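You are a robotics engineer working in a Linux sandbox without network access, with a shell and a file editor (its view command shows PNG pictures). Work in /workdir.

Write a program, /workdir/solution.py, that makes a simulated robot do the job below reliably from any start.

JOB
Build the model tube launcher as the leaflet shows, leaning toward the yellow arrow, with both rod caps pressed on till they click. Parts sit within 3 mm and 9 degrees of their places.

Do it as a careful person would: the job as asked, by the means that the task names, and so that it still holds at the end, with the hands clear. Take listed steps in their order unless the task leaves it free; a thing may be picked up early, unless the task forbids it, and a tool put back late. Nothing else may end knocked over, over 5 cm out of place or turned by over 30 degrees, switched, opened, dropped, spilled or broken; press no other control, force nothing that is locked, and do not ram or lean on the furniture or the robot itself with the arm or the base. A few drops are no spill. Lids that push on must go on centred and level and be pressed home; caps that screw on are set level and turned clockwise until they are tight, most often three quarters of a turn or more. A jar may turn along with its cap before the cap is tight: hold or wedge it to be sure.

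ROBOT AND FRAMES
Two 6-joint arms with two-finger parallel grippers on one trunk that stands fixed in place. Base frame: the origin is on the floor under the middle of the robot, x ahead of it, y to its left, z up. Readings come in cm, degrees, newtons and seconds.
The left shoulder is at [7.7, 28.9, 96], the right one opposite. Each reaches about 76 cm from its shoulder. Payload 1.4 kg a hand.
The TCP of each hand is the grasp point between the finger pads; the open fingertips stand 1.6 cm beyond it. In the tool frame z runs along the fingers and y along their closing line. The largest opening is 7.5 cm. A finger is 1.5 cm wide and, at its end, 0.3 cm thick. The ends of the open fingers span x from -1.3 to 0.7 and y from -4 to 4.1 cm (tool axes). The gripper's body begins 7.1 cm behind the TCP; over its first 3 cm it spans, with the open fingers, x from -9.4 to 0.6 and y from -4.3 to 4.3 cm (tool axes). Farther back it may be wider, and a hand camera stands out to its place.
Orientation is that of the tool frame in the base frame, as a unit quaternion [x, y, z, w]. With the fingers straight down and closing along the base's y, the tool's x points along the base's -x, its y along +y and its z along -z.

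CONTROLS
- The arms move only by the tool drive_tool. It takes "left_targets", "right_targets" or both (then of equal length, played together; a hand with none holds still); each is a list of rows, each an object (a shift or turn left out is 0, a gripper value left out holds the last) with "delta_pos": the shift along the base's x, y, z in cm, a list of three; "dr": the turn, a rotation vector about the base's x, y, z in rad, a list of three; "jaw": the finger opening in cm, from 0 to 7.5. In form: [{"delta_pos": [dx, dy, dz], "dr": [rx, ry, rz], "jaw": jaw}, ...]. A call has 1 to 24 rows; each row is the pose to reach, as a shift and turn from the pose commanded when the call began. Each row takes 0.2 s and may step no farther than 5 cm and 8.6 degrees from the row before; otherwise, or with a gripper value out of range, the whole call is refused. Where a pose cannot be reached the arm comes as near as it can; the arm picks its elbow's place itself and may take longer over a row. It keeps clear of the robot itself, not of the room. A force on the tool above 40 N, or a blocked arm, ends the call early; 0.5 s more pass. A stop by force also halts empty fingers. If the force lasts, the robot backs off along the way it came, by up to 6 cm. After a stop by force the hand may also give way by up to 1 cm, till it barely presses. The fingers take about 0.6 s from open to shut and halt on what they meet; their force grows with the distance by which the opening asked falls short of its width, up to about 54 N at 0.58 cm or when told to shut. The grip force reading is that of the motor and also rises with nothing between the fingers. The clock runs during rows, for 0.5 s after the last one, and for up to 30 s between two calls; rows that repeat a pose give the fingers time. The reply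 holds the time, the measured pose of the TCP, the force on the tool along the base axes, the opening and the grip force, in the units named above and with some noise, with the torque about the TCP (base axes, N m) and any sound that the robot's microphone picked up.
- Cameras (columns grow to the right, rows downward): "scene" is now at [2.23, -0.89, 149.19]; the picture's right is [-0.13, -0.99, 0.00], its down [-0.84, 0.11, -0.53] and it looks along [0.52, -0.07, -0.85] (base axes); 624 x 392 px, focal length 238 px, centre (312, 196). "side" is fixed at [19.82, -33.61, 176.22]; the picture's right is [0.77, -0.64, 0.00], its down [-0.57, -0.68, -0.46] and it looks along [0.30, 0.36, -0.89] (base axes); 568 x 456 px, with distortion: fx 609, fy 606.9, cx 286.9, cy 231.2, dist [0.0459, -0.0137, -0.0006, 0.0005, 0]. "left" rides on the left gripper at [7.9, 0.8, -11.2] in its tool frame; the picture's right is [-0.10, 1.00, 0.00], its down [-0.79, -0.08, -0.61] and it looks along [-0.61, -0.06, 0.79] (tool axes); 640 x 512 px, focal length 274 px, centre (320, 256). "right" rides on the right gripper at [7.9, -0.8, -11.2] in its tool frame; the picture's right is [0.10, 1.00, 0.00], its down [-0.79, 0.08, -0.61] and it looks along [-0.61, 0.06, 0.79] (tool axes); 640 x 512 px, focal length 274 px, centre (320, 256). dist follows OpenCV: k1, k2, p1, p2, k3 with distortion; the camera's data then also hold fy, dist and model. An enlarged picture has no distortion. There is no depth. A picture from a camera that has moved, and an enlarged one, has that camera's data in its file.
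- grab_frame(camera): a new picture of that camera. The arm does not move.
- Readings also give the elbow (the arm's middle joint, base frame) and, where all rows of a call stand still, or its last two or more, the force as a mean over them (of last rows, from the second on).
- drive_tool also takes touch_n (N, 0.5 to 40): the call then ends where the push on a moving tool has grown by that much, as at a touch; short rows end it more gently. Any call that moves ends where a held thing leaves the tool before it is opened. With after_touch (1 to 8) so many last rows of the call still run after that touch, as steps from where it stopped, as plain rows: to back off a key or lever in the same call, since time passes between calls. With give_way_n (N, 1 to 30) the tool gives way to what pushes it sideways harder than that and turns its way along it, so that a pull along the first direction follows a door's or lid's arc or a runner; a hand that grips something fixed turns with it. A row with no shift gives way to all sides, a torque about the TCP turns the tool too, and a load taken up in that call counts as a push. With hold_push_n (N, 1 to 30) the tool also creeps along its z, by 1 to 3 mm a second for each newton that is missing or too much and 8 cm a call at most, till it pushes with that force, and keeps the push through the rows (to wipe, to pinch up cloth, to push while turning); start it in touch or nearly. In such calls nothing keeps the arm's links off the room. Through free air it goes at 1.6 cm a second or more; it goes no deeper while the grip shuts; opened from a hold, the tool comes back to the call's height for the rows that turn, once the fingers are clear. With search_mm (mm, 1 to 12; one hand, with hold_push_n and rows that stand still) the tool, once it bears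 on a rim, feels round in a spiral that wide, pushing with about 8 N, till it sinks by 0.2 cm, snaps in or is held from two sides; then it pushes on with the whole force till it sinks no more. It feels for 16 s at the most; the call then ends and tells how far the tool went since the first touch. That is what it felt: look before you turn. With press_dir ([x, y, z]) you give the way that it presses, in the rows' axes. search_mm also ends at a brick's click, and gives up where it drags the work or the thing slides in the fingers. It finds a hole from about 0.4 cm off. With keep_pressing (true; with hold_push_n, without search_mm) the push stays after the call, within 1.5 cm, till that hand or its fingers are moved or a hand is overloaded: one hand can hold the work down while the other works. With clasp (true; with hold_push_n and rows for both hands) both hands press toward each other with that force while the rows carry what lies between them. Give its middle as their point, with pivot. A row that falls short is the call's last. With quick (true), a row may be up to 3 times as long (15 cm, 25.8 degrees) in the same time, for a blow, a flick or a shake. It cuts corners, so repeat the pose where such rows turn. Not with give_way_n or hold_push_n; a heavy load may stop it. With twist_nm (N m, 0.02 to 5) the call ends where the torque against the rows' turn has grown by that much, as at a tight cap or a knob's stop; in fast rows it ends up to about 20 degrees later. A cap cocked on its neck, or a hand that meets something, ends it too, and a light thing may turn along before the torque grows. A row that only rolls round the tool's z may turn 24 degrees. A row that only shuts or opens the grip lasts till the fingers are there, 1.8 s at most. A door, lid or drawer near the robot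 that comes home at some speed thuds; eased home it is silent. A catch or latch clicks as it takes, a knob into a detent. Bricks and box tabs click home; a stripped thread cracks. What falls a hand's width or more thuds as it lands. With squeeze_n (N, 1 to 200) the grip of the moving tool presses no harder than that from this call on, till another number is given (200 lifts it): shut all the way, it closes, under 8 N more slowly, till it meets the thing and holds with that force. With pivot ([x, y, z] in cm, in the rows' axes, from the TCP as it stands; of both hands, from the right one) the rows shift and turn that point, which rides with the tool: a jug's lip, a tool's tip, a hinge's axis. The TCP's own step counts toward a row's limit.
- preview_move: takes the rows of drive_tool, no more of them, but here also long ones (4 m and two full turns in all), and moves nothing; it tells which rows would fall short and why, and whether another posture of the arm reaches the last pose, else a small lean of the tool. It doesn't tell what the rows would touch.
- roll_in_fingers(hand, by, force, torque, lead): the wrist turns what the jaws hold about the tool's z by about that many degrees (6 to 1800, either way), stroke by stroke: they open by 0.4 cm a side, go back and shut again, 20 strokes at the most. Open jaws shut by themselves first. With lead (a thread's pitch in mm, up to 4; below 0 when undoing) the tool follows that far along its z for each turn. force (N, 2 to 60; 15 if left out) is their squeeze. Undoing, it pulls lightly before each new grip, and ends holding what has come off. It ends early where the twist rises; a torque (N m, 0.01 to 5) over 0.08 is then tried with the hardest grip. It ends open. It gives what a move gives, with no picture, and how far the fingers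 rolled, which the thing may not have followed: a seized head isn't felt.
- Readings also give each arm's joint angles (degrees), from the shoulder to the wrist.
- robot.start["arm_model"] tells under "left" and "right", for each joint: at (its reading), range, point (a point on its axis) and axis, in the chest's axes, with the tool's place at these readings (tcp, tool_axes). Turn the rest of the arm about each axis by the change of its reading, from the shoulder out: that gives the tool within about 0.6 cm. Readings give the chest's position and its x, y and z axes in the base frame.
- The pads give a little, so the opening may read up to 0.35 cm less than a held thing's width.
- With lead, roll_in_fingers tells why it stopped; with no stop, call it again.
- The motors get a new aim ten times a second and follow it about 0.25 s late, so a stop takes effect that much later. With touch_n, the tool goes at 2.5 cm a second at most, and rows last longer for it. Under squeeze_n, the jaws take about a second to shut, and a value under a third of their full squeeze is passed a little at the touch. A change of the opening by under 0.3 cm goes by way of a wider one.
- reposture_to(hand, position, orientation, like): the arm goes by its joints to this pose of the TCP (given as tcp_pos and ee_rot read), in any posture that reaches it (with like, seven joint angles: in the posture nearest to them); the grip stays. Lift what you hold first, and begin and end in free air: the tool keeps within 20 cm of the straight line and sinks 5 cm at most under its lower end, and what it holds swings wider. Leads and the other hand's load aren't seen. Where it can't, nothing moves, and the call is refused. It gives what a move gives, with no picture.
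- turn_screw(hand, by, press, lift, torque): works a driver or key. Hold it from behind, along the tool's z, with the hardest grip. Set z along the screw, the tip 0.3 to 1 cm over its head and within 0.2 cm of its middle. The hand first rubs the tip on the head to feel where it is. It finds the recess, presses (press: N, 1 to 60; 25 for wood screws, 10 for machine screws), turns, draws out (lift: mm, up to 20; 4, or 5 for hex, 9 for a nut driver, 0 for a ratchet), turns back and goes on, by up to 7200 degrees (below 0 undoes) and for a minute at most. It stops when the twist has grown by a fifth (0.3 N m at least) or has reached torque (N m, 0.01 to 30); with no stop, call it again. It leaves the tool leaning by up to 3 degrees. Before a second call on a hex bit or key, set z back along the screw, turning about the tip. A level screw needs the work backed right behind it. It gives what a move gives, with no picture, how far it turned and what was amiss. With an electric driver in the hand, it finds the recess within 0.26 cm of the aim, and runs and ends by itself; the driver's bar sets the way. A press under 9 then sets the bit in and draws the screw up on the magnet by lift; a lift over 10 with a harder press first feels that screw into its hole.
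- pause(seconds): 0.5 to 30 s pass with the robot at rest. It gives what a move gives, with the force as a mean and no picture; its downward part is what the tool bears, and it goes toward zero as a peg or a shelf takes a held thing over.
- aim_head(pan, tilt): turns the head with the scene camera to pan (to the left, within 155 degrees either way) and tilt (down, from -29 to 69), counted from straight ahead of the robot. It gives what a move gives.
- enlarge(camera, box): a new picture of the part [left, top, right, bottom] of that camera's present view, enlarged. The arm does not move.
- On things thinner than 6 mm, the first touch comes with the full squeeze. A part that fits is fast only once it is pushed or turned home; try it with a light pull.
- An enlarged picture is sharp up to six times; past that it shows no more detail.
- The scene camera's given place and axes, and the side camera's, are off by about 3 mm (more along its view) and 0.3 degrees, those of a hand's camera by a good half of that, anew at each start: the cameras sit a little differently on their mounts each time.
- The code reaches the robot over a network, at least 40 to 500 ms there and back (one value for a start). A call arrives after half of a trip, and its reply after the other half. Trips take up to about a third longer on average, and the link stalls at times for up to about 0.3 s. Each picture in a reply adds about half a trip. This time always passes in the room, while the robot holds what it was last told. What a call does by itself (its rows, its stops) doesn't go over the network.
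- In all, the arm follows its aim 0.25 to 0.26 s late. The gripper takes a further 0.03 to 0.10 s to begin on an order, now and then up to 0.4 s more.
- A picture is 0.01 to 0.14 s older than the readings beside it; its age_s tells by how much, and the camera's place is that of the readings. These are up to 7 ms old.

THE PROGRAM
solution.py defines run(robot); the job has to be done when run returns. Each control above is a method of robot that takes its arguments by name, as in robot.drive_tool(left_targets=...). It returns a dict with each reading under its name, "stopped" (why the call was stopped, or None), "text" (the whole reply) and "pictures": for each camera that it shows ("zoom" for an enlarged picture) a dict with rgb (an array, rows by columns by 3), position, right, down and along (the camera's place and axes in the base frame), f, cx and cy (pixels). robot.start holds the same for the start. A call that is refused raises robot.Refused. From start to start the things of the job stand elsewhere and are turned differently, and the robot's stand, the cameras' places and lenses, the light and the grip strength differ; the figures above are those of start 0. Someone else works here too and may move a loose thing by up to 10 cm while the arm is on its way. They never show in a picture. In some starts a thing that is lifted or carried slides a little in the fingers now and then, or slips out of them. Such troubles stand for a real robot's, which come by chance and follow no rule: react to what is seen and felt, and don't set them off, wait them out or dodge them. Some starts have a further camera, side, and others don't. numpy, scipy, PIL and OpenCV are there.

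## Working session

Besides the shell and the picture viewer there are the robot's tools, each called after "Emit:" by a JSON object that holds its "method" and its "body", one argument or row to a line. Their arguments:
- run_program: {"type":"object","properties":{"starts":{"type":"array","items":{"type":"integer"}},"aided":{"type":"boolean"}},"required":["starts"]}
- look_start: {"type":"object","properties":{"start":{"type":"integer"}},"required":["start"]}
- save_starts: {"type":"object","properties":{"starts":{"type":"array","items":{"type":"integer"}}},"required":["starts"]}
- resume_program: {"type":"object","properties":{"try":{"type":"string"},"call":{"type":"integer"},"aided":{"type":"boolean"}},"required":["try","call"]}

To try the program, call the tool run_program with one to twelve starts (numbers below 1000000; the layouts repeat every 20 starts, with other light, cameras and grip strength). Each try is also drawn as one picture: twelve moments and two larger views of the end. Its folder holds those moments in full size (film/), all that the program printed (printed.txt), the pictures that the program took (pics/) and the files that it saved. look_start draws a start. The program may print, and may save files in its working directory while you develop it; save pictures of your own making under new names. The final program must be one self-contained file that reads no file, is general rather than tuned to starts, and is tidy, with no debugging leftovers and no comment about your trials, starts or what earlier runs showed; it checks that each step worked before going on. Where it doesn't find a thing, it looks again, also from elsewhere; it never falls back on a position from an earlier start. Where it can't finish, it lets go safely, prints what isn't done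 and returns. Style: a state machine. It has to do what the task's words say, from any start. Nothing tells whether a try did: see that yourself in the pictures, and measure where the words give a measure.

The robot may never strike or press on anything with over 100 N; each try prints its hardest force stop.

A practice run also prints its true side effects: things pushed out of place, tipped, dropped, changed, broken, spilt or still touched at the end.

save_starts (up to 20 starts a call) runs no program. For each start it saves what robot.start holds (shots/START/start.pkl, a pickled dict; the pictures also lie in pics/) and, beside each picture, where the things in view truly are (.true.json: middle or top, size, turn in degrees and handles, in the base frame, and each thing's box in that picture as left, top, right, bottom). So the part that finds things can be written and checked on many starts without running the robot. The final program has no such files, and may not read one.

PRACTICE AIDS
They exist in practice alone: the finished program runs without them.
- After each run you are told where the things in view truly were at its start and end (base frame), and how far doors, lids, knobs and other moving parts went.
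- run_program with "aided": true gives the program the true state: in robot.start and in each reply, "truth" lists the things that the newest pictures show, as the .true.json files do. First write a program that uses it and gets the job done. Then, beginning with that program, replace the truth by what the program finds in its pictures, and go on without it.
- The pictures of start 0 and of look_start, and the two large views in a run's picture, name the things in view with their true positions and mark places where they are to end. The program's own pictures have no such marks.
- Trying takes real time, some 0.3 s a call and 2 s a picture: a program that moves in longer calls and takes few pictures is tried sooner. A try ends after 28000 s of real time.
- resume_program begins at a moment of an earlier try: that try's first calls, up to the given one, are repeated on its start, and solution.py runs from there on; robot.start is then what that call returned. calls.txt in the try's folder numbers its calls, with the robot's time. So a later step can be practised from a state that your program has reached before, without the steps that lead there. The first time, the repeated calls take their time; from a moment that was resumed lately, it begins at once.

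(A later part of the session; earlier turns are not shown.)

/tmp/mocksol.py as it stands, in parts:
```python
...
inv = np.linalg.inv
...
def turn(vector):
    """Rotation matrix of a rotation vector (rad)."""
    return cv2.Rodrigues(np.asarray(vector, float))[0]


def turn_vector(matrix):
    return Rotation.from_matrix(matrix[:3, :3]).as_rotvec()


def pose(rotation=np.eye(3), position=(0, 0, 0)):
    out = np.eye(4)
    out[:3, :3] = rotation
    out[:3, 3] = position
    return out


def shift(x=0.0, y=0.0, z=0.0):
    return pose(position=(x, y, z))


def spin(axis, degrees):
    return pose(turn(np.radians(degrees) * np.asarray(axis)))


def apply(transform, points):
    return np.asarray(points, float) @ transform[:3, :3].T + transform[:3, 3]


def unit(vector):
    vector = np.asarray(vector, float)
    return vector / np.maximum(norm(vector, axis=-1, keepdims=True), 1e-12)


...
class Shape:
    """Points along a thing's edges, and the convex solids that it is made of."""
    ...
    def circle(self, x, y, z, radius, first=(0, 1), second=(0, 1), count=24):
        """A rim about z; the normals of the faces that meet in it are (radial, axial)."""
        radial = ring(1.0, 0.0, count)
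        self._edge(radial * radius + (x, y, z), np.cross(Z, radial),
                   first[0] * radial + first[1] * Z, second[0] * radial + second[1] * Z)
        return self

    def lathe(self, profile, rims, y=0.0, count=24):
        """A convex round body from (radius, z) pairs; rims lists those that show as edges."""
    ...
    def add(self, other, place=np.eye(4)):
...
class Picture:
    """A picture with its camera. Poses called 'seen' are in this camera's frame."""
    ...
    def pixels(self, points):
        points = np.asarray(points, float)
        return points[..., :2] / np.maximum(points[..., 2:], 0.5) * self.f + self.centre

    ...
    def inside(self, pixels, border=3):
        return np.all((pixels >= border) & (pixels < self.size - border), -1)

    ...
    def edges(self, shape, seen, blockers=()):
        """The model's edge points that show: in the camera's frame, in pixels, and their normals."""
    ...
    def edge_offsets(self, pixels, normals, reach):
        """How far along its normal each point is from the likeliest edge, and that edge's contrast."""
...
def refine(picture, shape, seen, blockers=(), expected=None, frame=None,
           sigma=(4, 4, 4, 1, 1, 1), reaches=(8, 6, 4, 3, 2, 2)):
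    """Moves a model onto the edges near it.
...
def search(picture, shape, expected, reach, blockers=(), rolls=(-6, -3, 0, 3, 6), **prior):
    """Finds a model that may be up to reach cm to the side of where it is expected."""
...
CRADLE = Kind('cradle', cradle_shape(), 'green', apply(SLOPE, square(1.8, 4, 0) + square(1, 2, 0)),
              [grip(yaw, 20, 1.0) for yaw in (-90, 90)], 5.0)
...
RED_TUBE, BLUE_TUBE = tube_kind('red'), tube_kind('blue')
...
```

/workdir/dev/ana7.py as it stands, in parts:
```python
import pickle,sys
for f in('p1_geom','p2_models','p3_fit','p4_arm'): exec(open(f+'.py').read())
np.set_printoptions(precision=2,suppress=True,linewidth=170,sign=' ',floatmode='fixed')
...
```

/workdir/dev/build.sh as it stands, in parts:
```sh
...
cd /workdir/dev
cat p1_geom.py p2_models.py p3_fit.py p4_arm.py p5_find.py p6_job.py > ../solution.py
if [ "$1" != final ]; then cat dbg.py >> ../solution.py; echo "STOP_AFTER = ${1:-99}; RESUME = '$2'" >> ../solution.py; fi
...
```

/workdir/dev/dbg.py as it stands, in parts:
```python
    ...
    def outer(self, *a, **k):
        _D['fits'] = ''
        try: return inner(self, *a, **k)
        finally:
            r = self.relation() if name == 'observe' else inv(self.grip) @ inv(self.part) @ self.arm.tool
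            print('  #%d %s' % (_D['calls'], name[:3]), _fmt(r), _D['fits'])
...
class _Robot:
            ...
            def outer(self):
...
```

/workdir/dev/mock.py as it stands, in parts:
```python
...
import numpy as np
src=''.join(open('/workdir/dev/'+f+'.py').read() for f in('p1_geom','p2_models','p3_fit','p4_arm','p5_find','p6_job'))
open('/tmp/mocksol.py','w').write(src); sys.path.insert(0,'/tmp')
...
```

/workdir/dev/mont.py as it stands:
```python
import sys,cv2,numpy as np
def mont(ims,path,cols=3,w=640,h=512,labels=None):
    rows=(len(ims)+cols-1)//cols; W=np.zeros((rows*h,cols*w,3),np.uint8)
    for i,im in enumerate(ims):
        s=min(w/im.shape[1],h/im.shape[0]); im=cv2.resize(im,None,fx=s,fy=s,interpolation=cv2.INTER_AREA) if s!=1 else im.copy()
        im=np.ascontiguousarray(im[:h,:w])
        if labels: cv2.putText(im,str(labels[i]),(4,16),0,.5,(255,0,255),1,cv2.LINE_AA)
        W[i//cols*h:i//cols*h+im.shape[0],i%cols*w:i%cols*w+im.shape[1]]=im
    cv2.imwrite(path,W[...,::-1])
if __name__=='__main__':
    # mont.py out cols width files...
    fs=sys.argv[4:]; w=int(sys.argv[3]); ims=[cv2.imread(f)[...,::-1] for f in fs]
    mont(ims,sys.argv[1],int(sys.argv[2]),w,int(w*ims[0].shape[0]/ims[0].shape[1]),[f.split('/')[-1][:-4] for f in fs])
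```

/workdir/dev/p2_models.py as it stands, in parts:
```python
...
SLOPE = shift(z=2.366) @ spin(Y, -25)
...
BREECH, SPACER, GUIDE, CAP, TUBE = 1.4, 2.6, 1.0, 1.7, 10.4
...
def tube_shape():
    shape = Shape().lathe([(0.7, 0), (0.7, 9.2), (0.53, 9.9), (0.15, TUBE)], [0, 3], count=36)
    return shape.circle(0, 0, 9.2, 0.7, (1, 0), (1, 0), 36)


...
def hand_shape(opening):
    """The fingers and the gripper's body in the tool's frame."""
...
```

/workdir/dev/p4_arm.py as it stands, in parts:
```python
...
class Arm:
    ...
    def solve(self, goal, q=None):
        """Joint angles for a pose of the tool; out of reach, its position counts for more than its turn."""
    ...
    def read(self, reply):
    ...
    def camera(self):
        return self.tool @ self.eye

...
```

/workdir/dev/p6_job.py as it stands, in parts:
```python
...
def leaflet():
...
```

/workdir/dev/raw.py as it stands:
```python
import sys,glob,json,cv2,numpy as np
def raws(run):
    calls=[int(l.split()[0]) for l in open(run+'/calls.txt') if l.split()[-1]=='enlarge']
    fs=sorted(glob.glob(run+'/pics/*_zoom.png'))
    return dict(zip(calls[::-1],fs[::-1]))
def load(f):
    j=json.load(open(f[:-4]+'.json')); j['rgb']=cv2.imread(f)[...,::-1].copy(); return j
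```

Emit:
{"method": "resume_program", "body": {
  "try": "014_start1",
  "call": 261,
  "aided": true
}}

```text
start 1: the program ran to its end; ended at 545 s after 34 calls; force stops 0; side effects: tl tube4 is still touched; picture: runs/015_start1/film.png
truly, at the start (base frame, cm): launcher cradle middle [59.6, 22.0, 78.4], turned -90.0 degrees; breech plate middle [51.9, 22.0, 75.5], turned -90.0 degrees; spacer middle [44.0, -10.0, 76.1], turned -90.0 degrees; spacer middle [44.0, -15.5, 76.1], turned -90.0 degrees; guide plate middle [43.1, 22.0, 75.3], turned -90.0 degrees; red launch tube middle [58.0, -12.0, 80.3], turned -90.0 degrees; blue launch tube middle [58.0, -21.6, 80.3], turned -90.0 degrees; red launch tube middle [58.0, -16.8, 80.3], turned -90.0 degrees; blue launch tube middle [52.0, -16.8, 80.3], turned -90.0 degrees; red launch tube middle [52.0, -12.0, 80.3], turned -90.0 degrees; blue launch tube middle [52.0, -21.6, 80.3], turned -90.0 degrees; rod cap middle [44.0, -21.0, 75.6], turned -90.0 degrees; rod cap middle [44.0, -26.5, 75.6], turned -90.0 degrees; launcher mount middle [48.5, 3.0, 77.7], turned -90.0 degrees; teal t-shirt middle [44.8, -40.5, 76.2], its own corners (two of the hem, then the upper outer ends) [[49.9, -38.2, 74.3], [44.4, -41.1, 74.2], [41.6, -34.3, 74.1], [49.2, -52.0, 74.1]], the middle of its top edge [40.3, -44.0, 74.2], 22% lying open; launcher board middle [51.5, 3.0, 75.5], turned -90.0 degrees
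truly, at the end (base frame, cm): launcher cradle middle [47.7, 2.9, 82.9], turned -88.0 degrees; breech plate middle [48.2, 3.0, 82.3], turned -88.0 degrees; spacer middle [47.1, 8.5, 84.1], turned -88.0 degrees; spacer middle [47.6, -2.6, 84.1], turned -88.0 degrees; guide plate middle [46.6, 2.9, 85.8], turned -88.0 degrees; red launch tube middle [58.0, -12.0, 80.3], turned -90.0 degrees; blue launch tube middle [58.0, -21.6, 80.3], turned -90.0 degrees; red launch tube middle [58.0, -16.8, 80.3], turned -90.0 degrees; blue launch tube middle [52.0, -16.8, 80.3], turned -90.0 degrees; red launch tube middle [43.6, 5.7, 91.6], turned -88.0 degrees; blue launch tube middle [52.0, -21.6, 80.3], turned -90.0 degrees; rod cap middle [45.8, 8.5, 87.1], turned -88.0 degrees; rod cap middle [46.1, -3.0, 87.4], turned -50.0 degrees; launcher mount middle [48.5, 3.0, 77.7], turned -90.0 degrees; launcher board middle [51.5, 3.0, 75.5], turned -90.0 degrees; orange t-shirt middle [46.7, 46.5, 76.5], its own corners (two of the hem, then the upper outer ends) [[45.2, 42.7, 74.2], [50.2, 46.7, 77.9], [57.4, 48.7, 75.8], [36.2, 41.3, 74.1]], the middle of its top edge [52.0, 58.4, 74.5], 22% lying open
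```

```bash
cd /workdir; ls runs | tail -2; cat runs/015*/log.txt | cut -c1-900; ls runs/015*/pics | tail -30 | tr '\n' ' '
```

```text
014_start1
015_start1
#262 choose red tube 
#262 approach 
  #264 see -28.4 0.8 -51.1 r 0.2 -0.4 0.8  (0.88/126 2.7 -0.4 -1.6 r -0.2 -0.3 0.0)
  #266 see -4.1 1.3 -10.4 r 0.1 0.2 0.3  (0.90/130 1.9 -0.5 -0.9 r 0.1 -0.2 0)
#267 close 
#269 carry open 1.16
  #271 obs 2.7 0.6 108.2 r 2.2 3.7 -1.8  (0.65/93 4.1 1.0 -5.3 r 0.3 5.4 0.0) (0.60/232 -5.3 -6.2 3.7 r -2.7 2.1 1.5)
#271 aim 
  #273 obs 1.2 0.8 58.7 r 1.1 2.7 0.4  (0.72/101 1.4 -0.2 -1.2 r -0.3 2.3 0.0) (0.69/390 0.5 -1.7 -1.4 r -1.1 -0.3 -0.7)
  #275 obs 1.3 -2.6 49.3 r -0.3 0.6 -0.3  (0.75/105 -0.1 -0.1 -0.2 r -0.1 0.7 0.0) (0.65/405 -1.5 2.7 -0.2 r 0.1 0.1 0.2)
  #282 obs -2.5 0.8 48.4 r -0.5 1.0 0.2  (0.72/101 -0.3 -0.5 -0.2 r -0.5 0.8 0) (0.62/403 1.8 -1.0 0.8 r 0.2 -0.1 -0.3)
  #284 obs -0.2 0.9 49.8 r 0.4 1.0 0.1  (0.79/110 0 0.3 -0.2 r 0.3 0.8 0.0) (0.64/399 0 -1.0 0.8 r -0.1 0.0 -0.1)
#284 enter 
289 [{'name': 'guide plate', 'centre': [46.6, 2.9, 85.8], 'size': [13.0, 5.6, 1.0], 'yaw': -88.0, 'tilt': 25, 'foot_top_z': [84.1, 87.4]}, {'name': 'red launch tube', 'centre': [58.0, -12.0, 80.3], 'size': [1.4, 1.4, 10.4], 'yaw': -90.0, 'tilt': 0, 'foot_top_z': [75.1, 85.5]}, {'name': 'red launch tube', 'centre': [58.0, -16.8, 80.3], 'size': [1.4, 1.4, 10.4], 'yaw': -90.0, 'tilt': 0, 'foot_top_z': [75.1, 85.5]}, {'name': 'red launch tube', 'centre': [43.6, 5.7, 91.5], 'size': [1.4, 1.4, 10.4], 'yaw': -88.0, 'tilt': 34, 'foot_top_z': [86.8, 96.2]}]
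293 [{'name': 'guide plate', 'centre': [46.6, 2.9, 85.8], 'size': [13.0, 5.6, 1.0], 'yaw': -88.0, 'tilt': 25, 'foot_top_z': [84.1, 87.4]}, {'name': 'red launch tube', 'centre': [58.0, -12.0, 80.3], 'size': [1.4, 1.4, 10.4], 'yaw': -90.0, 'tilt': 0, 'foot_top_z': [75.1, 85.5]}, {'name': 'red launch tube', 'centre': [58.0, -16.8, 80.3], 'size': [1.4, 1.4, 10.4], 'yaw': -90.0, 'tilt': 0, 'foot_top_z': [75.1, 85.5]}, {'name': 'red launch tube', 'centre': [43.6, 5.7, 91.6], 'size': [1.4, 1.4, 10.4], 'yaw': -88.0, 'tilt': 34, 'foot_top_z': [86.9, 96.3]}]
  #294 obs -0.1 -0.6 50.7 r 0.4 1.4 0.1  (0.75/104 0.1 0 -0.2 r 0 0.5 0.0) (0.65/403 0.3 1.5 -1.0 r 0.0 0.1 0.0)
left offset [ 1.92 -1.98  1.90 -1.73  3.84 -1.52] eye [  7.92   0.86 -11.30] fr [ 0.09 -0.68  0.16 -0.17  0.12  0.17  0.35  1.64  0.94  1.07  0.90  0.63]
right offset [ 0.21  0.87 -1.92  2.33  0.82 -0.02] eye [  8.04  -0.72 -11.48] fr [-0.05 -0.46 -0.11 -0.01  0.05 -0.06  0.42  1.69  1.28  1.22  1.09  0.64]
305_zoom.json 305_zoom.png 308_zoom.json 308_zoom.png 313_zoom.json 313_zoom.png 315_zoom.json 315_zoom.png 317_zoom.json 317_zoom.png 325_zoom.json 325_zoom.png 327_zoom.json 327_zoom.png 330_zoom.json 330_zoom.png 331_zoom.json 331_zoom.png 332_zoom.json 332_zoom.png 334_zoom.json 334_zoom.png 335_zoom.json 335_zoom.png 336_zoom.json 336_zoom.png 337_zoom.json 337_zoom.png 338_left.json 338_left.png 
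```

```bash
cd /workdir; python3 dev/mont.py pics/m0.png 3 560 runs/015_start1/pics/33{0,1,2,4,5,6}_zoom.png
```

```text
(no output)
```

View /workdir/pics/m0.png

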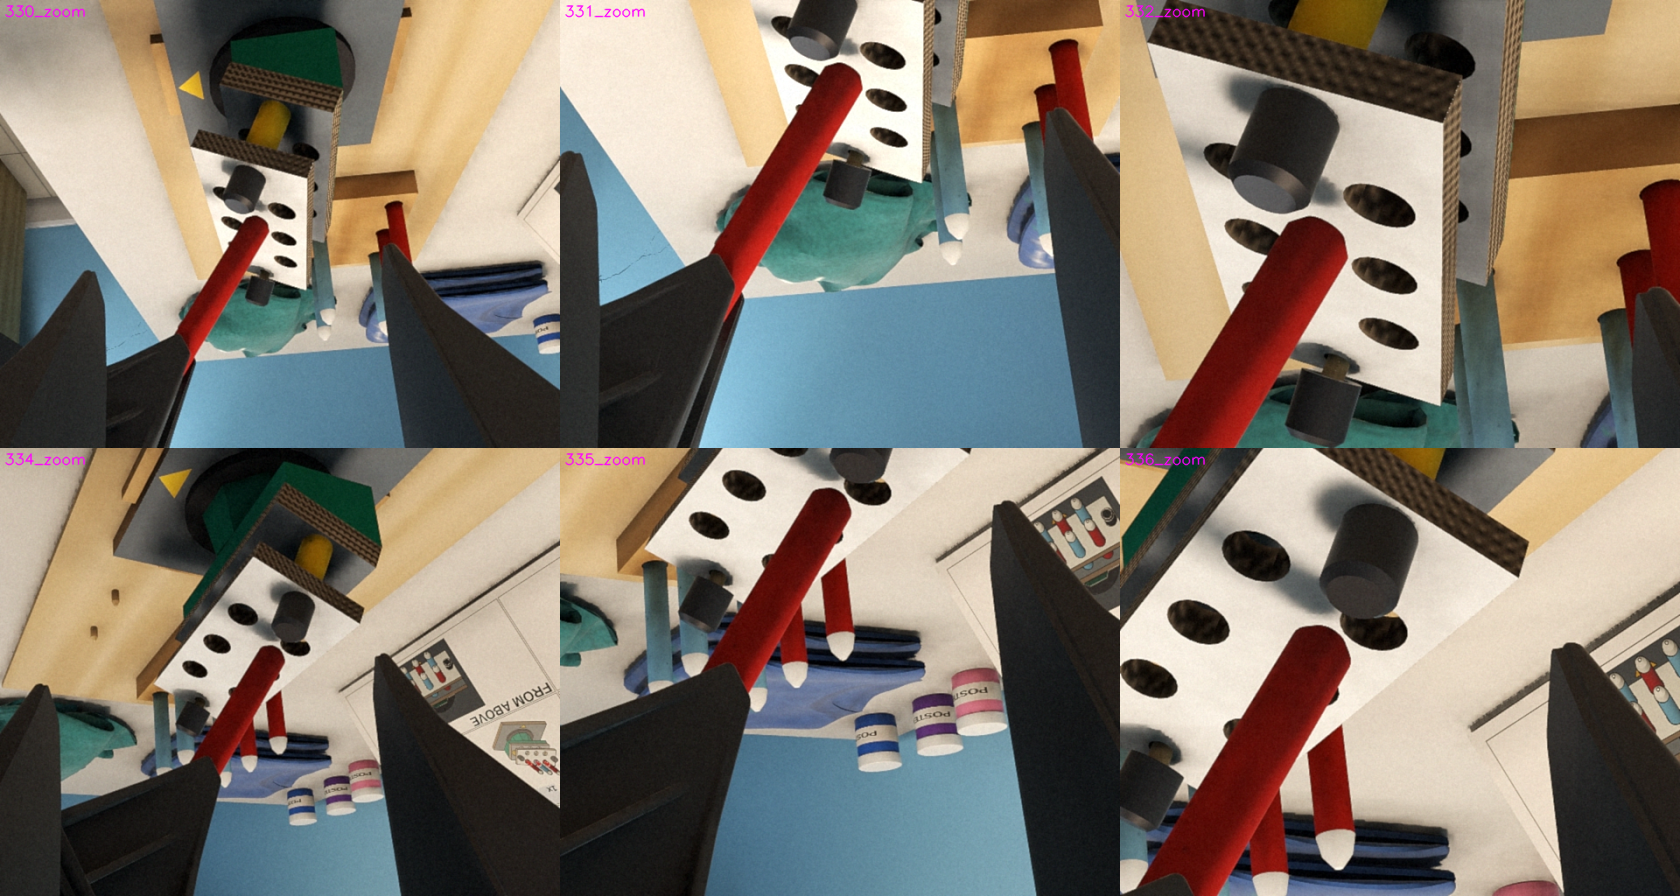

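```bash
cd /workdir/dev; cat > lib.py <<'E'
import sys,pickle,glob,json,os
src=''.join(open('/workdir/dev/'+f+'.py').read() for f in('p1_geom','p2_models','p3_fit','p4_arm','p5_find','p6_job'))
exec(src)
from raw import raws,load
from mont import mont
np.set_printoptions(precision=2,suppress=True,linewidth=170)
def draw(pic,items,up=1,box=None):
    im=np.ascontiguousarray(np.clip(pic.rgb,0,255).astype(np.uint8))
    if up!=1: im=cv2.resize(im,None,fx=up,fy=up,interpolation=cv2.INTER_CUBIC)
    for shape,seen,bl in items:
        _,px,n=pic.edges(shape,seen,bl)
        if len(px):
            o,c=pic.edge_offsets(px,n,2)
            for (u,v),oo in zip((px+.5)*up-.5,o): cv2.circle(im,(int(round(u*16)),int(round(v*16))),16,(0,255,255) if abs(oo)<.9 else (255,255,0) if up>1 else (255,0,0),-1,cv2.LINE_AA,4)
    if box is not None:
        u,v,r=[int(a*up) for a in box]; im=im[max(v-r,0):v+r,max(u-r,0):u+r]
    return im
def stack(n,skip=()):
    s=Shape().add(CRADLE.shape)
    for i,st in enumerate(leaflet()[:n]):
        if i and i not in skip: s.add(st.kind.shape,st.seat)
    return s
def fmt(d): return '%s r %s'%(np.round(d[:3,3]*10,1),np.round(np.degrees(turn_vector(d)),1))
E
cat > tail.py <<'E'
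from lib import *
from scipy.optimize import least_squares
run='../runs/015_start1/pics/'
pics=[Picture(load(run+'%d_zoom.png'%i)) for i in(330,331,332,334,335,336,337)]
C=shift(48.5,3,79.3)@spin(Z,2); sh=stack(6)
cams=[]
for i,p in enumerate(pics):
    if i in(0,3,6): f=search(p,sh,inv(p.camera)@C,3,sigma=(5,5,5,2,2,2)); f=refine(p,sh,f.seen,sigma=(5,5,5,2,2,2))
    else: f=refine(p,sh,f0,sigma=(.3,.3,.3,.1,.1,.1),reaches=(4,3,2,2))
    if i in(0,3): f0=f.seen
    print(i,f.share,f.count,fmt(inv(C)@p.camera@f.seen)); cams.append(f.seen@inv(C))
def tube(r0,h0,R,h1,r2,h2,r3): return Shape().lathe([(r0,0),(R,h0),(R,h1),(r2,h2),(r3,10.4)],[0,1,4],count=36).circle(0,0,h1,R,(1,0),(1,0),36)
T=shift(43.6,5.7,91.55)@spin(Z,2)@spin(Y,-34)@shift(z=-5.2)
pickle.dump((cams,T),open('/tmp/tail.pkl','wb'))
t=tube(.5,.4,.7,9.2,.53,9.9,.15)
ims=[]
for p,c in list(zip(pics,cams))[1:]:
    f=refine(p,t,c@T,sigma=(1,1,.1,.2,.2,.2)); print(f.share,fmt(inv(T)@inv(c)@f.seen))
    u,v=p.pixels(apply(f.seen,(0,0,.5))); ims.append(draw(p,[(t,f.seen,()),(sh,c@C,())],4,(u,v,65)))
mont(ims,'../pics/m0.png',3,520,520)
E
python3 tail.py
```

```text
0 0.7763819095477387 618 [-8.1 -7.  10.3] r [-2.9  3.9  2.6]
1 0.7462365591397849 347 [-8.1 -7.3 10.2] r [-2.8  3.9  2.5]
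2 0.7054009819967266 431 [-8.  -7.1 10.2] r [-3.1  3.8  2.6]
3 0.7334963325183375 600 [-13.   -9.   -0.8] r [-3.3  3.9  1.4]
4 0.6498516320474778 219 [-13.   -8.8  -0.6] r [-3.3  4.   1.4]
5 0.6551020408163265 321 [-13.2  -8.6  -0.6] r [-3.2  4.2  1.4]
6 0.6876061120543294 405 [2.7 8.3 6.7] r [ 1.9 -0.5 -0.5]
0.6770186335403726 [-0.8 -0.5 -1. ] r [0.2 0.1 0. ]
0.8023255813953488 [-0.8 -1.1 -1. ] r [ 0.3  0.5 -0. ]
0.558974358974359 [ 0.6 -0.3 -1.1] r [-0.2  0.3 -0. ]
0.6082474226804123 [ 0.3  0.1 -0.5] r [ 0.5  0.5 -0. ]
0.7757009345794392 [ 0.3 -0.5 -1. ] r [-0.   0.2 -0. ]
0.422680412371134 [ 0.4  1.  -0.3] r [ 1.   1.2 -0. ]
```

View /workdir/pics/m0.png

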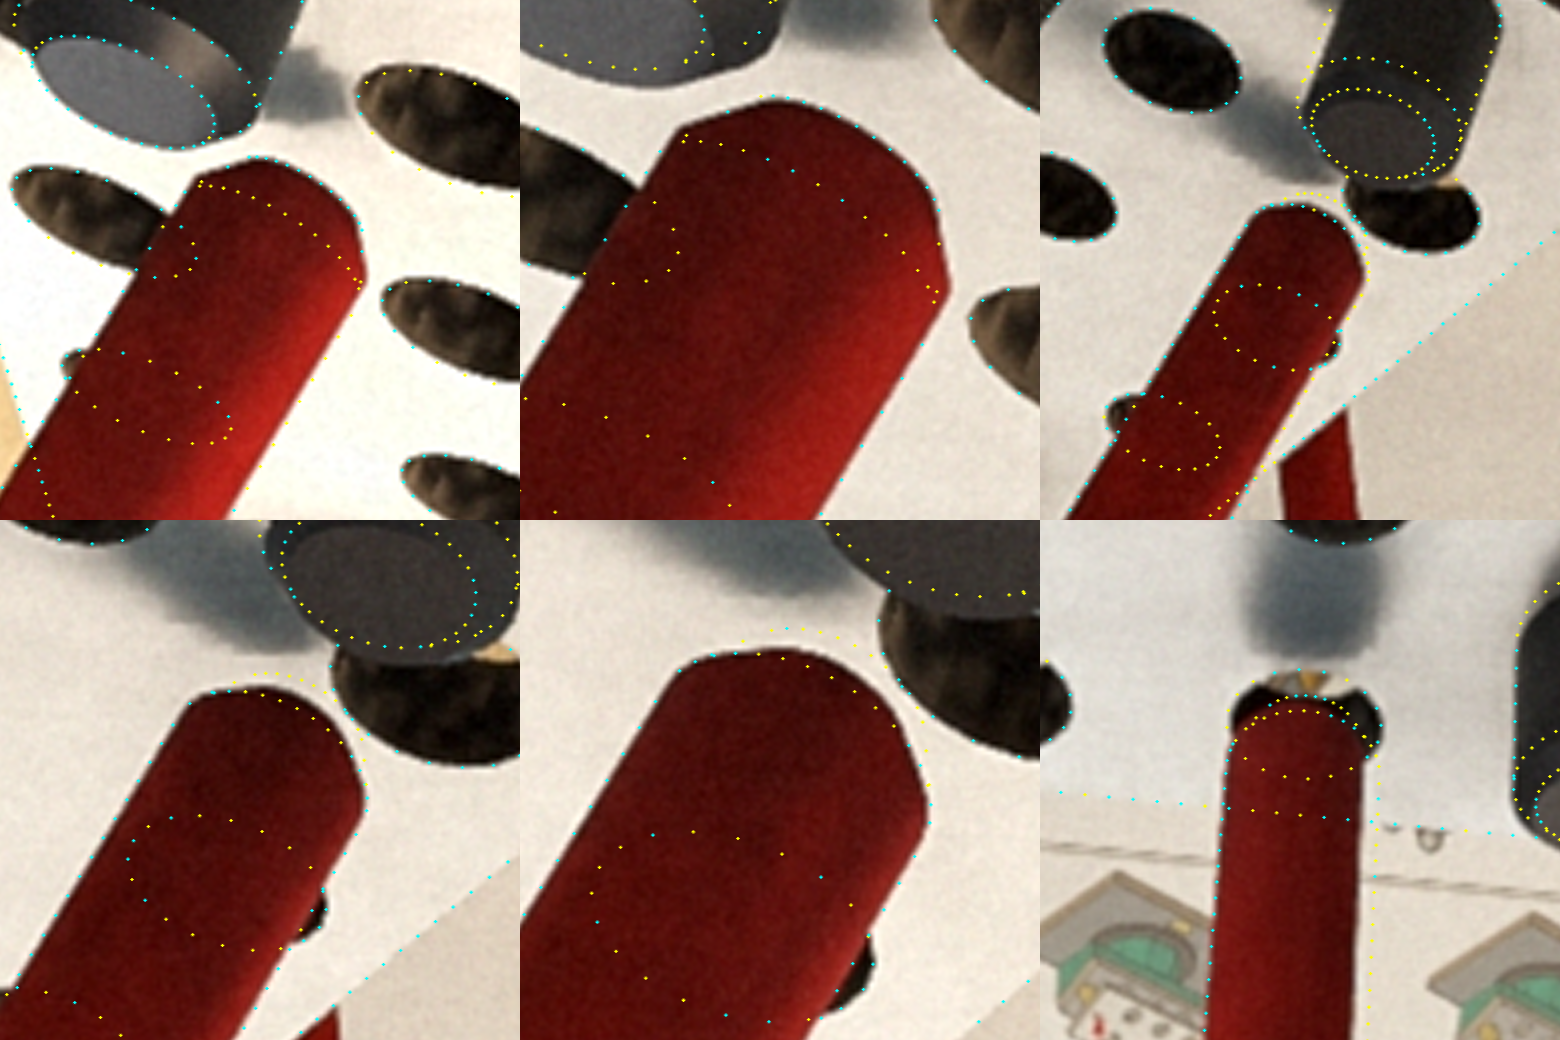

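```bash
cd /workdir/dev; cat >> lib.py <<'E'
from scipy.spatial import cKDTree
def joint(FN,p,pics,seen,blocks=None,fixed=(),reaches=(6,4,3,2,2,2),prior=(3000,3000,3000,10,10,10)):
    names=list(p); sh=FN(p); blocks=blocks or [()]*len(pics); seen0=list(seen); tot=np.zeros(6*len(pics))
    for reach in reaches:
        A=[];b=[];W=[]
        var=[]
        for nm in names: q=dict(p); q[nm]+=1e-4; var.append(FN(q))
        for j,pic in enumerate(pics):
            pts,px,n=pic.edges(sh,seen[j],blocks[j]); o,c=pic.edge_offsets(px,n,reach)
            pull=np.column_stack([n,-(n*pts[:,:2]).sum(1)/pts[:,2]])*pic.f/pts[:,2:]; pl=pull@seen[j][:3,:3]
            J=np.zeros((len(pts),len(names)+6*len(pics))); J[:,len(names)+6*j:][:,:6]=np.hstack([np.cross(apply(inv(seen[j]),pts),pl),pl])
            for a,nm in enumerate(names):
                p2=pic.edges(var[a],seen[j],blocks[j])[0]; d,ix=cKDTree(p2).query(pts)
                J[:,a]=np.where(d<1e-3,((p2[ix]-pts)*pull).sum(1)/1e-4,0)
            A.append(J);b.append(o);W.append(np.minimum(c/.08,1))
        A=np.vstack(A);b=np.concatenate(b);W=np.concatenate(W); x=np.zeros(A.shape[1])
        rg=np.array([30 if nm not in fixed else 1e8 for nm in names]+list(prior)*len(pics),float)
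        for wd in np.array([1,.6,.4,.3])*reach:
            w=W/(1+((b-A@x)/wd)**2)**2; x=np.linalg.solve(A.T@(A*w[:,None])+np.diag(rg),A.T@(w*b)-rg*np.r_[np.zeros(len(names)),tot])
        tot+=x[len(names):]
        for a,nm in enumerate(names): p[nm]+=x[a]
        for j in range(len(pics)): s=x[len(names)+6*j:][:6]; seen[j]=seen[j]@pose(turn(s[:3]),s[3:])
        sh=FN(p)
    print({n:round(float(v),3) for n,v in p.items()},'inl %.2f'%np.mean(abs(b-A@x)<.9)); return sh
E
cat > tail2.py <<'E'
from lib import *
run='../runs/015_start1/pics/'
pics=[Picture(load(run+'%d_zoom.png'%i)) for i in(330,331,332,334,335,336,337)]
cams,T=pickle.load(open('/tmp/tail.pkl','rb'))
def tube(p): return Shape().lathe([(p['r0'],0),(p['R'],p['h0']),(p['R'],5)],[0],count=48)
p=dict(r0=.48,h0=.35,R=.7)
ix=[1,2,4,5]; seen=[cams[i]@T for i in ix]; P=[pics[i] for i in ix]
seen=[refine(pp,tube(p),s,sigma=(1,1,.1,.2,.2,.2)).seen for pp,s in zip(P,seen)]
t=joint(tube,p,P,seen,prior=(3000,3000,3000,100,100,100))
print([fmt(inv(T)@inv(cams[i])@s) for i,s in zip(ix,seen)])
ims=[]
for pp,s in zip(P[1::2],seen[1::2]):
    u,v=pp.pixels(apply(s,(0,0,.5))); ims.append(draw(pp,[(t,s,())],4,(u,v,65)))
# nose, in the rack pictures of the hand
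F=pickle.load(open('../runs/015_start1/fits.pkl','rb')); R=raws('../runs/015_start1')
print([(f['call'],f['state']) for f in F][:6], list(R)[:12])
def nose(p): return Shape().lathe([(.7,2.5),(.7,p['h1']),(p['r2'],p['h2']),(p['r3'],10.4)],[3],count=36).circle(0,0,p['hc'],.7,(1,0),(1,0),36)
P=[Picture(load(R[F[i]['call']])) for i in(0,1)]; seen=[F[i]['seen'] for i in(0,1)]
p=dict(h1=9.2,r2=.53,h2=9.9,r3=.15,hc=9.2)
t=joint(nose,p,P,seen)
for pp,s in zip(P,seen):
    u,v=pp.pixels(apply(s,(0,0,9.5))); ims.append(draw(pp,[(t,s,())],4,(u,v,65)))
f=F[-2]; pp=Picture(load(R[f['call']])); u,v=pp.pixels(apply(f['seen'],(0,0,9.))); ims.append(draw(pp,[],4,(u,v,65))); ims.append(np.clip(ims[-1]*3.,0,255).astype(np.uint8))
mont(ims,'../pics/m0.png',3,520,520)
E
python3 tail2.py
```

```text
{'r0': 0.465, 'h0': 0.292, 'R': 0.693} inl 0.96
['[-0.9 -0.6 -1.3] r [0.1 0.3 0. ]', '[-0.7 -1.  -1.1] r [0.  0.4 0. ]', '[ 0.5 -1.  -0.3] r [-0.   0.5  0. ]', '[ 0.4 -0.8 -0.2] r [-0.2  0.2  0. ]']
[(264, 'approach red tube'), (266, 'approach red tube'), (271, 'carry red tube'), (271, 'carry red tube'), (273, 'aim red tube'), (273, 'aim red tube')] [294, 293, 292, 291, 289, 288, 287, 284, 282, 275, 273, 271]
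{'h1': 9.204, 'r2': 0.544, 'h2': 9.894, 'r3': 0.158, 'hc': 9.158} inl 0.97
```

View /workdir/pics/m0.png

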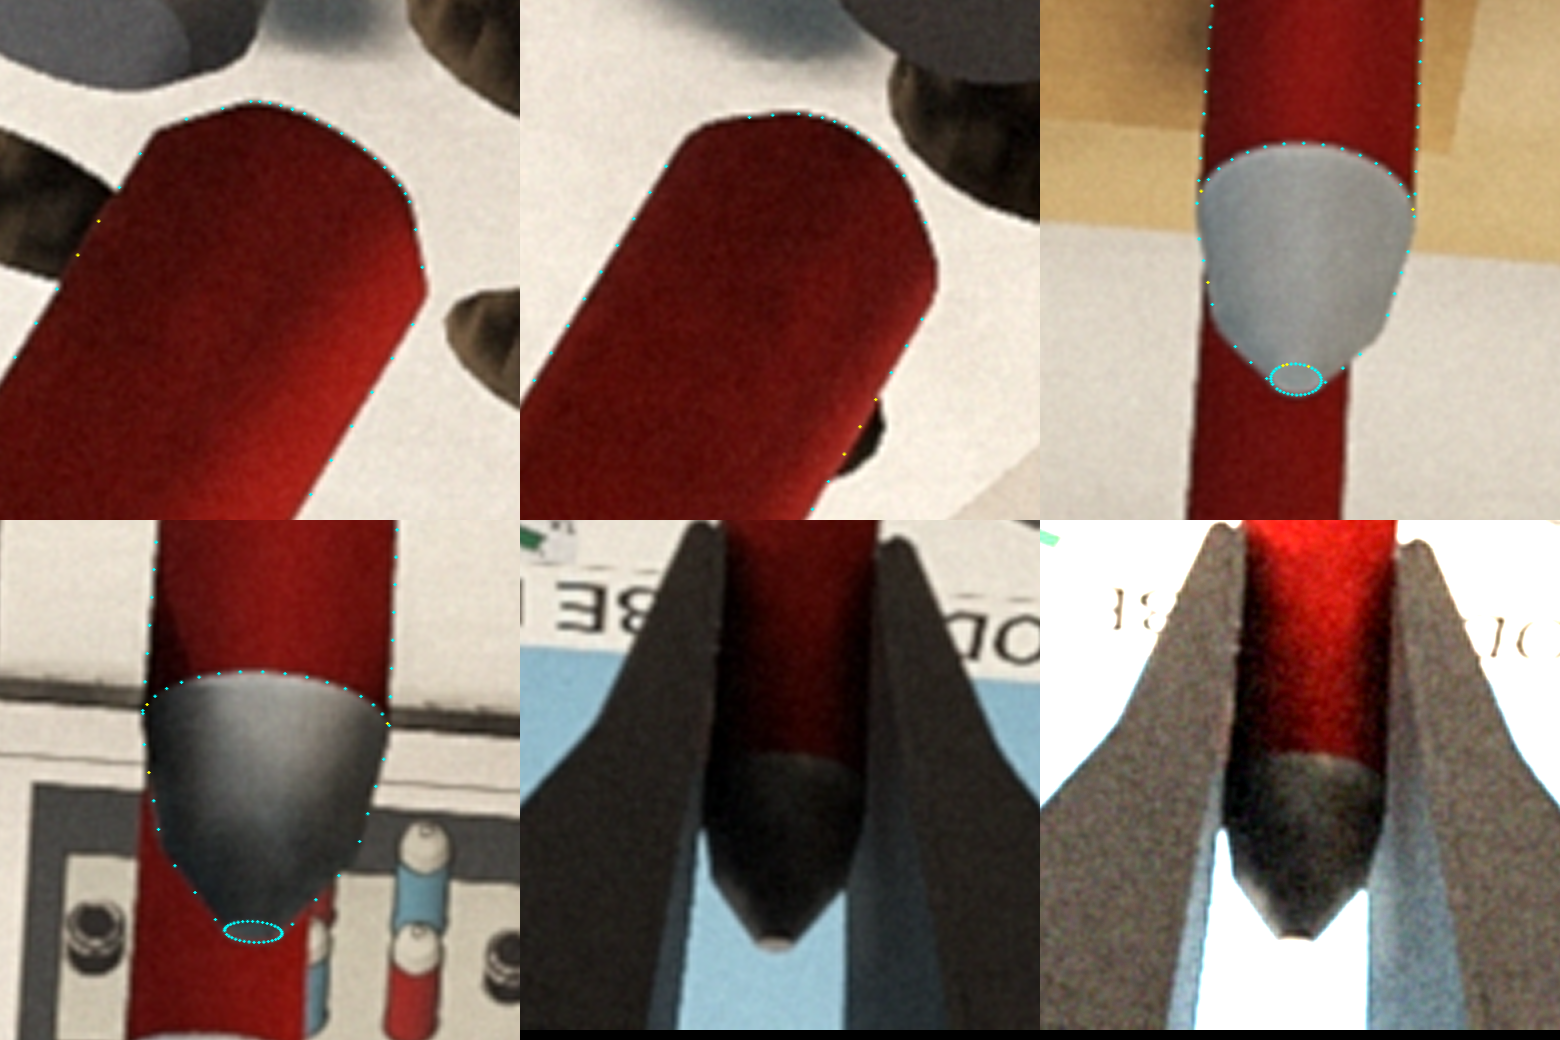

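```bash
cd /workdir/dev; python3 - <<'E'
s=open('p2_models.py').read()
s=s.replace("Shape().lathe([(0.7, 0), (0.7, 9.2), (0.53, 9.9), (0.15, TUBE)], [0, 3], count=36)","Shape().lathe([(0.46, 0), (0.695, 0.3), (0.695, 9.2), (0.54, 9.9), (0.155, TUBE)], [0, 4], count=36)")
s=s.replace("shape.circle(0, 0, 9.2, 0.7, (1, 0), (1, 0), 36)","shape.circle(0, 0, 9.18, 0.7, (1, 0), (1, 0), 36)")
open('p2_models.py','w').write(s)
E
cat > tail3.py <<'E'
from lib import *
run='../runs/015_start1'
F=pickle.load(open(run+'/fits.pkl','rb')); R=raws(run)
t=RED_TUBE.shape; nominal=F[2]['expected']; ims=[]
seat=SLOPE@shift(1.5,3,.3)
for a,b in zip(F[2::2],F[3::2]):
    pic=Picture(load(R[a['call']])); hb=(hand_shape(a['opening']),inv(a['eye']),.12)
    out=[]
    for sig in((3,3,.05,.3,.3,.3),(1,1,.05,.1,.1,.2)):
        pin=nominal@shift(z=8)
        f=search(pic,t,nominal,.5,[hb,(stack(7),b['seen'],.05)],rolls=(0,),sigma=sig,frame=pin)
        f=refine(pic,t,f.seen,[hb,(stack(7),b['seen'],.05)],expected=nominal,sigma=sig,frame=pin,reaches=(3,2,2,2))
        out.append('%.2f/%d pin %s rel %s'%(f.share,f.count,fmt(inv(pin)@f.seen@shift(z=8)),fmt(inv(b['seen']@seat)@f.seen)))
    print(a['call'],'\n    '.join(out),f.spread)
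    u,v=pic.pixels(apply(f.seen,(0,0,5))); ims.append(draw(pic,[(t,f.seen,[hb])],2,(u,v,170))[:,200:-200])
mont(ims,'../pics/m0.png',6,280,680)
E
python3 tail3.py
```

```text
271 0.76/94 pin [ 6.1  0.4 -2.9] r [ 0.4 -3.9  0. ] rel [ 10.    0.3 111.1] r [ 2.2 -5.7 -1.9]
    0.58/75 pin [-0.5 -0.4 -0.9] r [-0.   0.7  0. ] rel [ -3.1  -0.8 112.4] r [ 1.8 -1.1 -1.9] [0.16 0.46 0.05 0.08 0.01 0.04]
273 0.76/91 pin [ 6.3  0.4 -2.9] r [ 0.4 -4.1 -0. ] rel [ 7.5  0.9 63.2] r [ 1.6 -9.2  0.3]
    0.54/70 pin [-0.4  0.5 -0.9] r [ 0.4  0.7 -0. ] rel [-6.1  0.8 63.8] r [ 1.5 -4.4  0.3] [0.16 0.46 0.05 0.08 0.01 0.04]
275 0.74/92 pin [ 6.1  0.4 -2.9] r [ 0.4 -3.9  0. ] rel [ 6.9 -2.5 54.2] r [  0.1 -11.8  -0.3]
    0.60/79 pin [-0.6  0.5 -0.9] r [ 0.3  1.  -0. ] rel [-6.8 -2.4 54.2] r [ 0.  -6.9 -0.3] [0.15 0.43 0.05 0.08 0.01 0.03]
282 0.78/97 pin [ 6.4  0.4 -3.1] r [ 0.3 -3.4 -0. ] rel [ 3.   1.4 53.2] r [  0.5 -11.6   0.2]
    0.56/74 pin [-0.4 -0.4 -0.9] r [-0.1  0.7  0. ] rel [-9.7 -0.  53.5] r [ 0.1 -7.5  0.2] [0.14 0.45 0.05 0.08 0.01 0.04]
284 0.74/93 pin [ 6.3  0.4 -3. ] r [ 0.3 -3.5  0. ] rel [ 5.3  1.1 55.1] r [  1.1 -12.7   0. ]
    0.57/75 pin [-0.5 -0.4 -0.9] r [-0.1  0.9 -0. ] rel [-7.8 -0.3 55. ] r [ 0.7 -8.3  0. ] [0.15 0.43 0.05 0.08 0.01 0.04]
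294 0.78/98 pin [ 6.4  0.4 -3.1] r [ 0.3 -3.8 -0. ] rel [ 5.7 -0.4 56.2] r [  1.1 -13.1  -0. ]
    0.58/77 pin [-0.6 -0.4 -0.8] r [-0.1  0.9  0. ] rel [-8.  -1.9 56. ] r [ 0.6 -8.4 -0. ] [0.14 0.45 0.05 0.08 0.01 0.04]
```

```bash
cd /workdir/dev; cat > gam.py <<'E'
from lib import *
run='../runs/015_start1'
F=pickle.load(open(run+'/fits.pkl','rb')); R=raws(run)
t=RED_TUBE.shape; nominal=F[2]['expected']
a,b=F[-2],F[-1]; d=load(R[a['call']]); pic=Picture(d); hb=(hand_shape(a['opening']),inv(a['eye']),.12)
pin=nominal@shift(z=8)
s=refine(pic,t,nominal@shift(-.05,0,-.09),[hb],sigma=(1,1,.05,.02,.1,.2),frame=pin).seen
print('f',pic.f,'pin in tool',apply(a['eye']@s,(0,0,8)))
for z in(1,2,3,4,5,6):
    c=apply(s,(0,0,z)); u,v=pic.pixels(c); w=2*.7*pic.f/c[2]
    row=d['rgb'][int(v)-1:int(v)+2,int(u-w/2)-5:int(u+w/2)+7].mean(0)[:,1]
    out=[]
    for g in(1,1.5,2.2):
        r=(row/255)**g; gr=np.diff(r); ed=[]
        for seg,o in((gr[:10],0),(gr[-10:],len(gr)-10)):
            m=np.abs(seg); i=m.argmax(); k=slice(max(i-2,0),i+3); ed.append(o+(m[k]*np.arange(10)[k]).sum()/m[k].sum())
        out.append(ed[1]-ed[0])
    print(z,'model %.1f'%w,np.array(out),row[:10].astype(int),row[-10:].astype(int))
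E
python3 gam.py
```

```text
f 485.5 pin in tool [-0.16 -0.04  1.05]
1 model 38.8 [35.66 36.   36.39] [213 216 216 216 219 221 220 223 214 151] [ 18  15  16  65 150 212 220 219 216 199]
2 model 39.7 [36.67 37.02 37.32] [143 140 135 132 132 133 138 155 171 163] [ 10  12  14  56 141 214 225 221 219 218]
3 model 40.5 [37.06 37.5  37.91] [161 163 153 145 139 141 139 135 121  76] [ 13  16  17  56 144 218 226 220 221 222]
4 model 41.4 [38.84 39.39 39.89] [219 222 221 223 221 223 215 187 118  57] [ 12  15  17  58 146 219 227 221 222 222]
5 model 42.4 [38.82 39.34 39.74] [214 211 210 210 210 209 210 216 204 127] [ 12  11  14  50 133 200 208 204 199 194]
6 model 43.4 [39.85 40.32 41.09] [154 152 157 161 158 156 159 166 162 100] [ 14  14  15  38  87 122 109  91  83  78]
```

```bash
cd /workdir/dev; cat > gam.py <<'E'
from lib import *
run='../runs/015_start1/pics/'
pics=[Picture(load(run+'%d_zoom.png'%i)) for i in(330,331,332,334,335,336,337)]
cams,T=pickle.load(open('/tmp/tail.pkl','rb'))
for p,c in zip(pics,cams):
    s=c@T; out=[]
    for z in(.6,1,2,3,4,5,6):
        m=apply(s,(0,0,z)); n=unit(np.cross(s[:3,2],m)); rr=np.linspace(-1,1,201); px=p.pixels(m+rr[:,None]*n)
        if not p.inside(px).all(): continue
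        col=cv2.remap(p.rgb,px.astype(np.float32)[None],None,cv2.INTER_LINEAR)[0]; g=col[:,1]
        e=[]
        for sl in(slice(10,60),slice(141,191)):
            gr=np.abs(np.diff(g[sl])); i=cv2.GaussianBlur(gr[None],(0,0),2)[0].argmax(); k=slice(max(i-6,0),i+7); e.append((gr[k]*(rr[sl][:-1][k]+.005)).sum()/gr[k].sum())
        out.append(e[1]-e[0])
    print('px/cm %.0f'%(p.f/m[2]),np.round(out,3), 'az %.0f'%np.degrees(np.arctan2(*inv(s)[1::-1,3])))
E
python3 gam.py; python3 - <<'E'
import cv2
im=cv2.imread('/workdir/runs/015_start1/pics/336_zoom.png'); im2=cv2.imread('/workdir/runs/015_start1/pics/332_zoom.png')
import numpy as np
cv2.imwrite('/workdir/pics/m0.png',np.hstack([np.clip(im[180:,:360]*1.8,0,255),np.clip(im2[180:,:360]*1.8,0,255)]))
E
```

```text
px/cm 24 [1.45 1.34 1.35 1.33 1.34 1.34 1.34] az 72
px/cm 38 [1.39 1.37 1.37 1.35 1.36 1.37 1.37] az 72
px/cm 61 [1.39 1.39 1.38 1.39 1.37] az 71
px/cm 26 [1.36 1.43 1.36 1.47 1.45 1.56 1.38] az 100
px/cm 42 [1.38 1.43 1.37 1.48 1.46 1.54 1.41] az 100
px/cm 59 [1.38 1.44 1.38 1.51 1.47 1.53 1.41] az 100
px/cm 31 [1.26 1.25 1.26 1.26 1.27 1.26 1.26] az -176[ WARN:0@0.040] global loadsave.cpp:1063 imwrite_ Unsupported depth image for selected encoder is fallbacked to CV_8U.
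```

```bash
cd /workdir/dev; cat > gam2.py <<'E'
from lib import *
run='../runs/015_start1'
F=pickle.load(open(run+'/fits.pkl','rb')); R=raws(run)
ims=[]
for f in (F[0],F[1],F[2],F[-2]):
    p=Picture(load(R[f['call']])); s=f['seen'] if f['state'].startswith('appr') else F[2]['expected']@shift(-.05,0,-.09)
    s=refine(p,RED_TUBE.shape,s,[(hand_shape(f['opening']),inv(f['eye']),.12)],sigma=(1,.3,.05,.02,.1,.1),frame=s@shift(z=8)).seen
    # unwrap
    zz=np.linspace(-.5,11,1150); rr=np.linspace(-1.2,1.2,241); m=apply(s,np.outer(zz,Z)); n=unit(np.cross(s[:3,2],m[500]))
    px=p.pixels(m[None]+rr[:,None,None]*n); im=cv2.remap(p.rgb,px.astype(np.float32),None,cv2.INTER_CUBIC).clip(0,255)
    im=(255*(im/255)**.6).astype(np.uint8); im[[50,190],::6]=(0,255,255); ims.append(im); print(p.f,m[[0,-1],2])
cv2.imwrite('../pics/m0.png',np.vstack(ims)[...,::-1])
E
python3 gam2.py
```

```text
656.4 [20.41 16.11]
669.7 [18.78 14.38]
483.0 [18.17 13.8 ]
485.5 [18.17 13.8 ]
```

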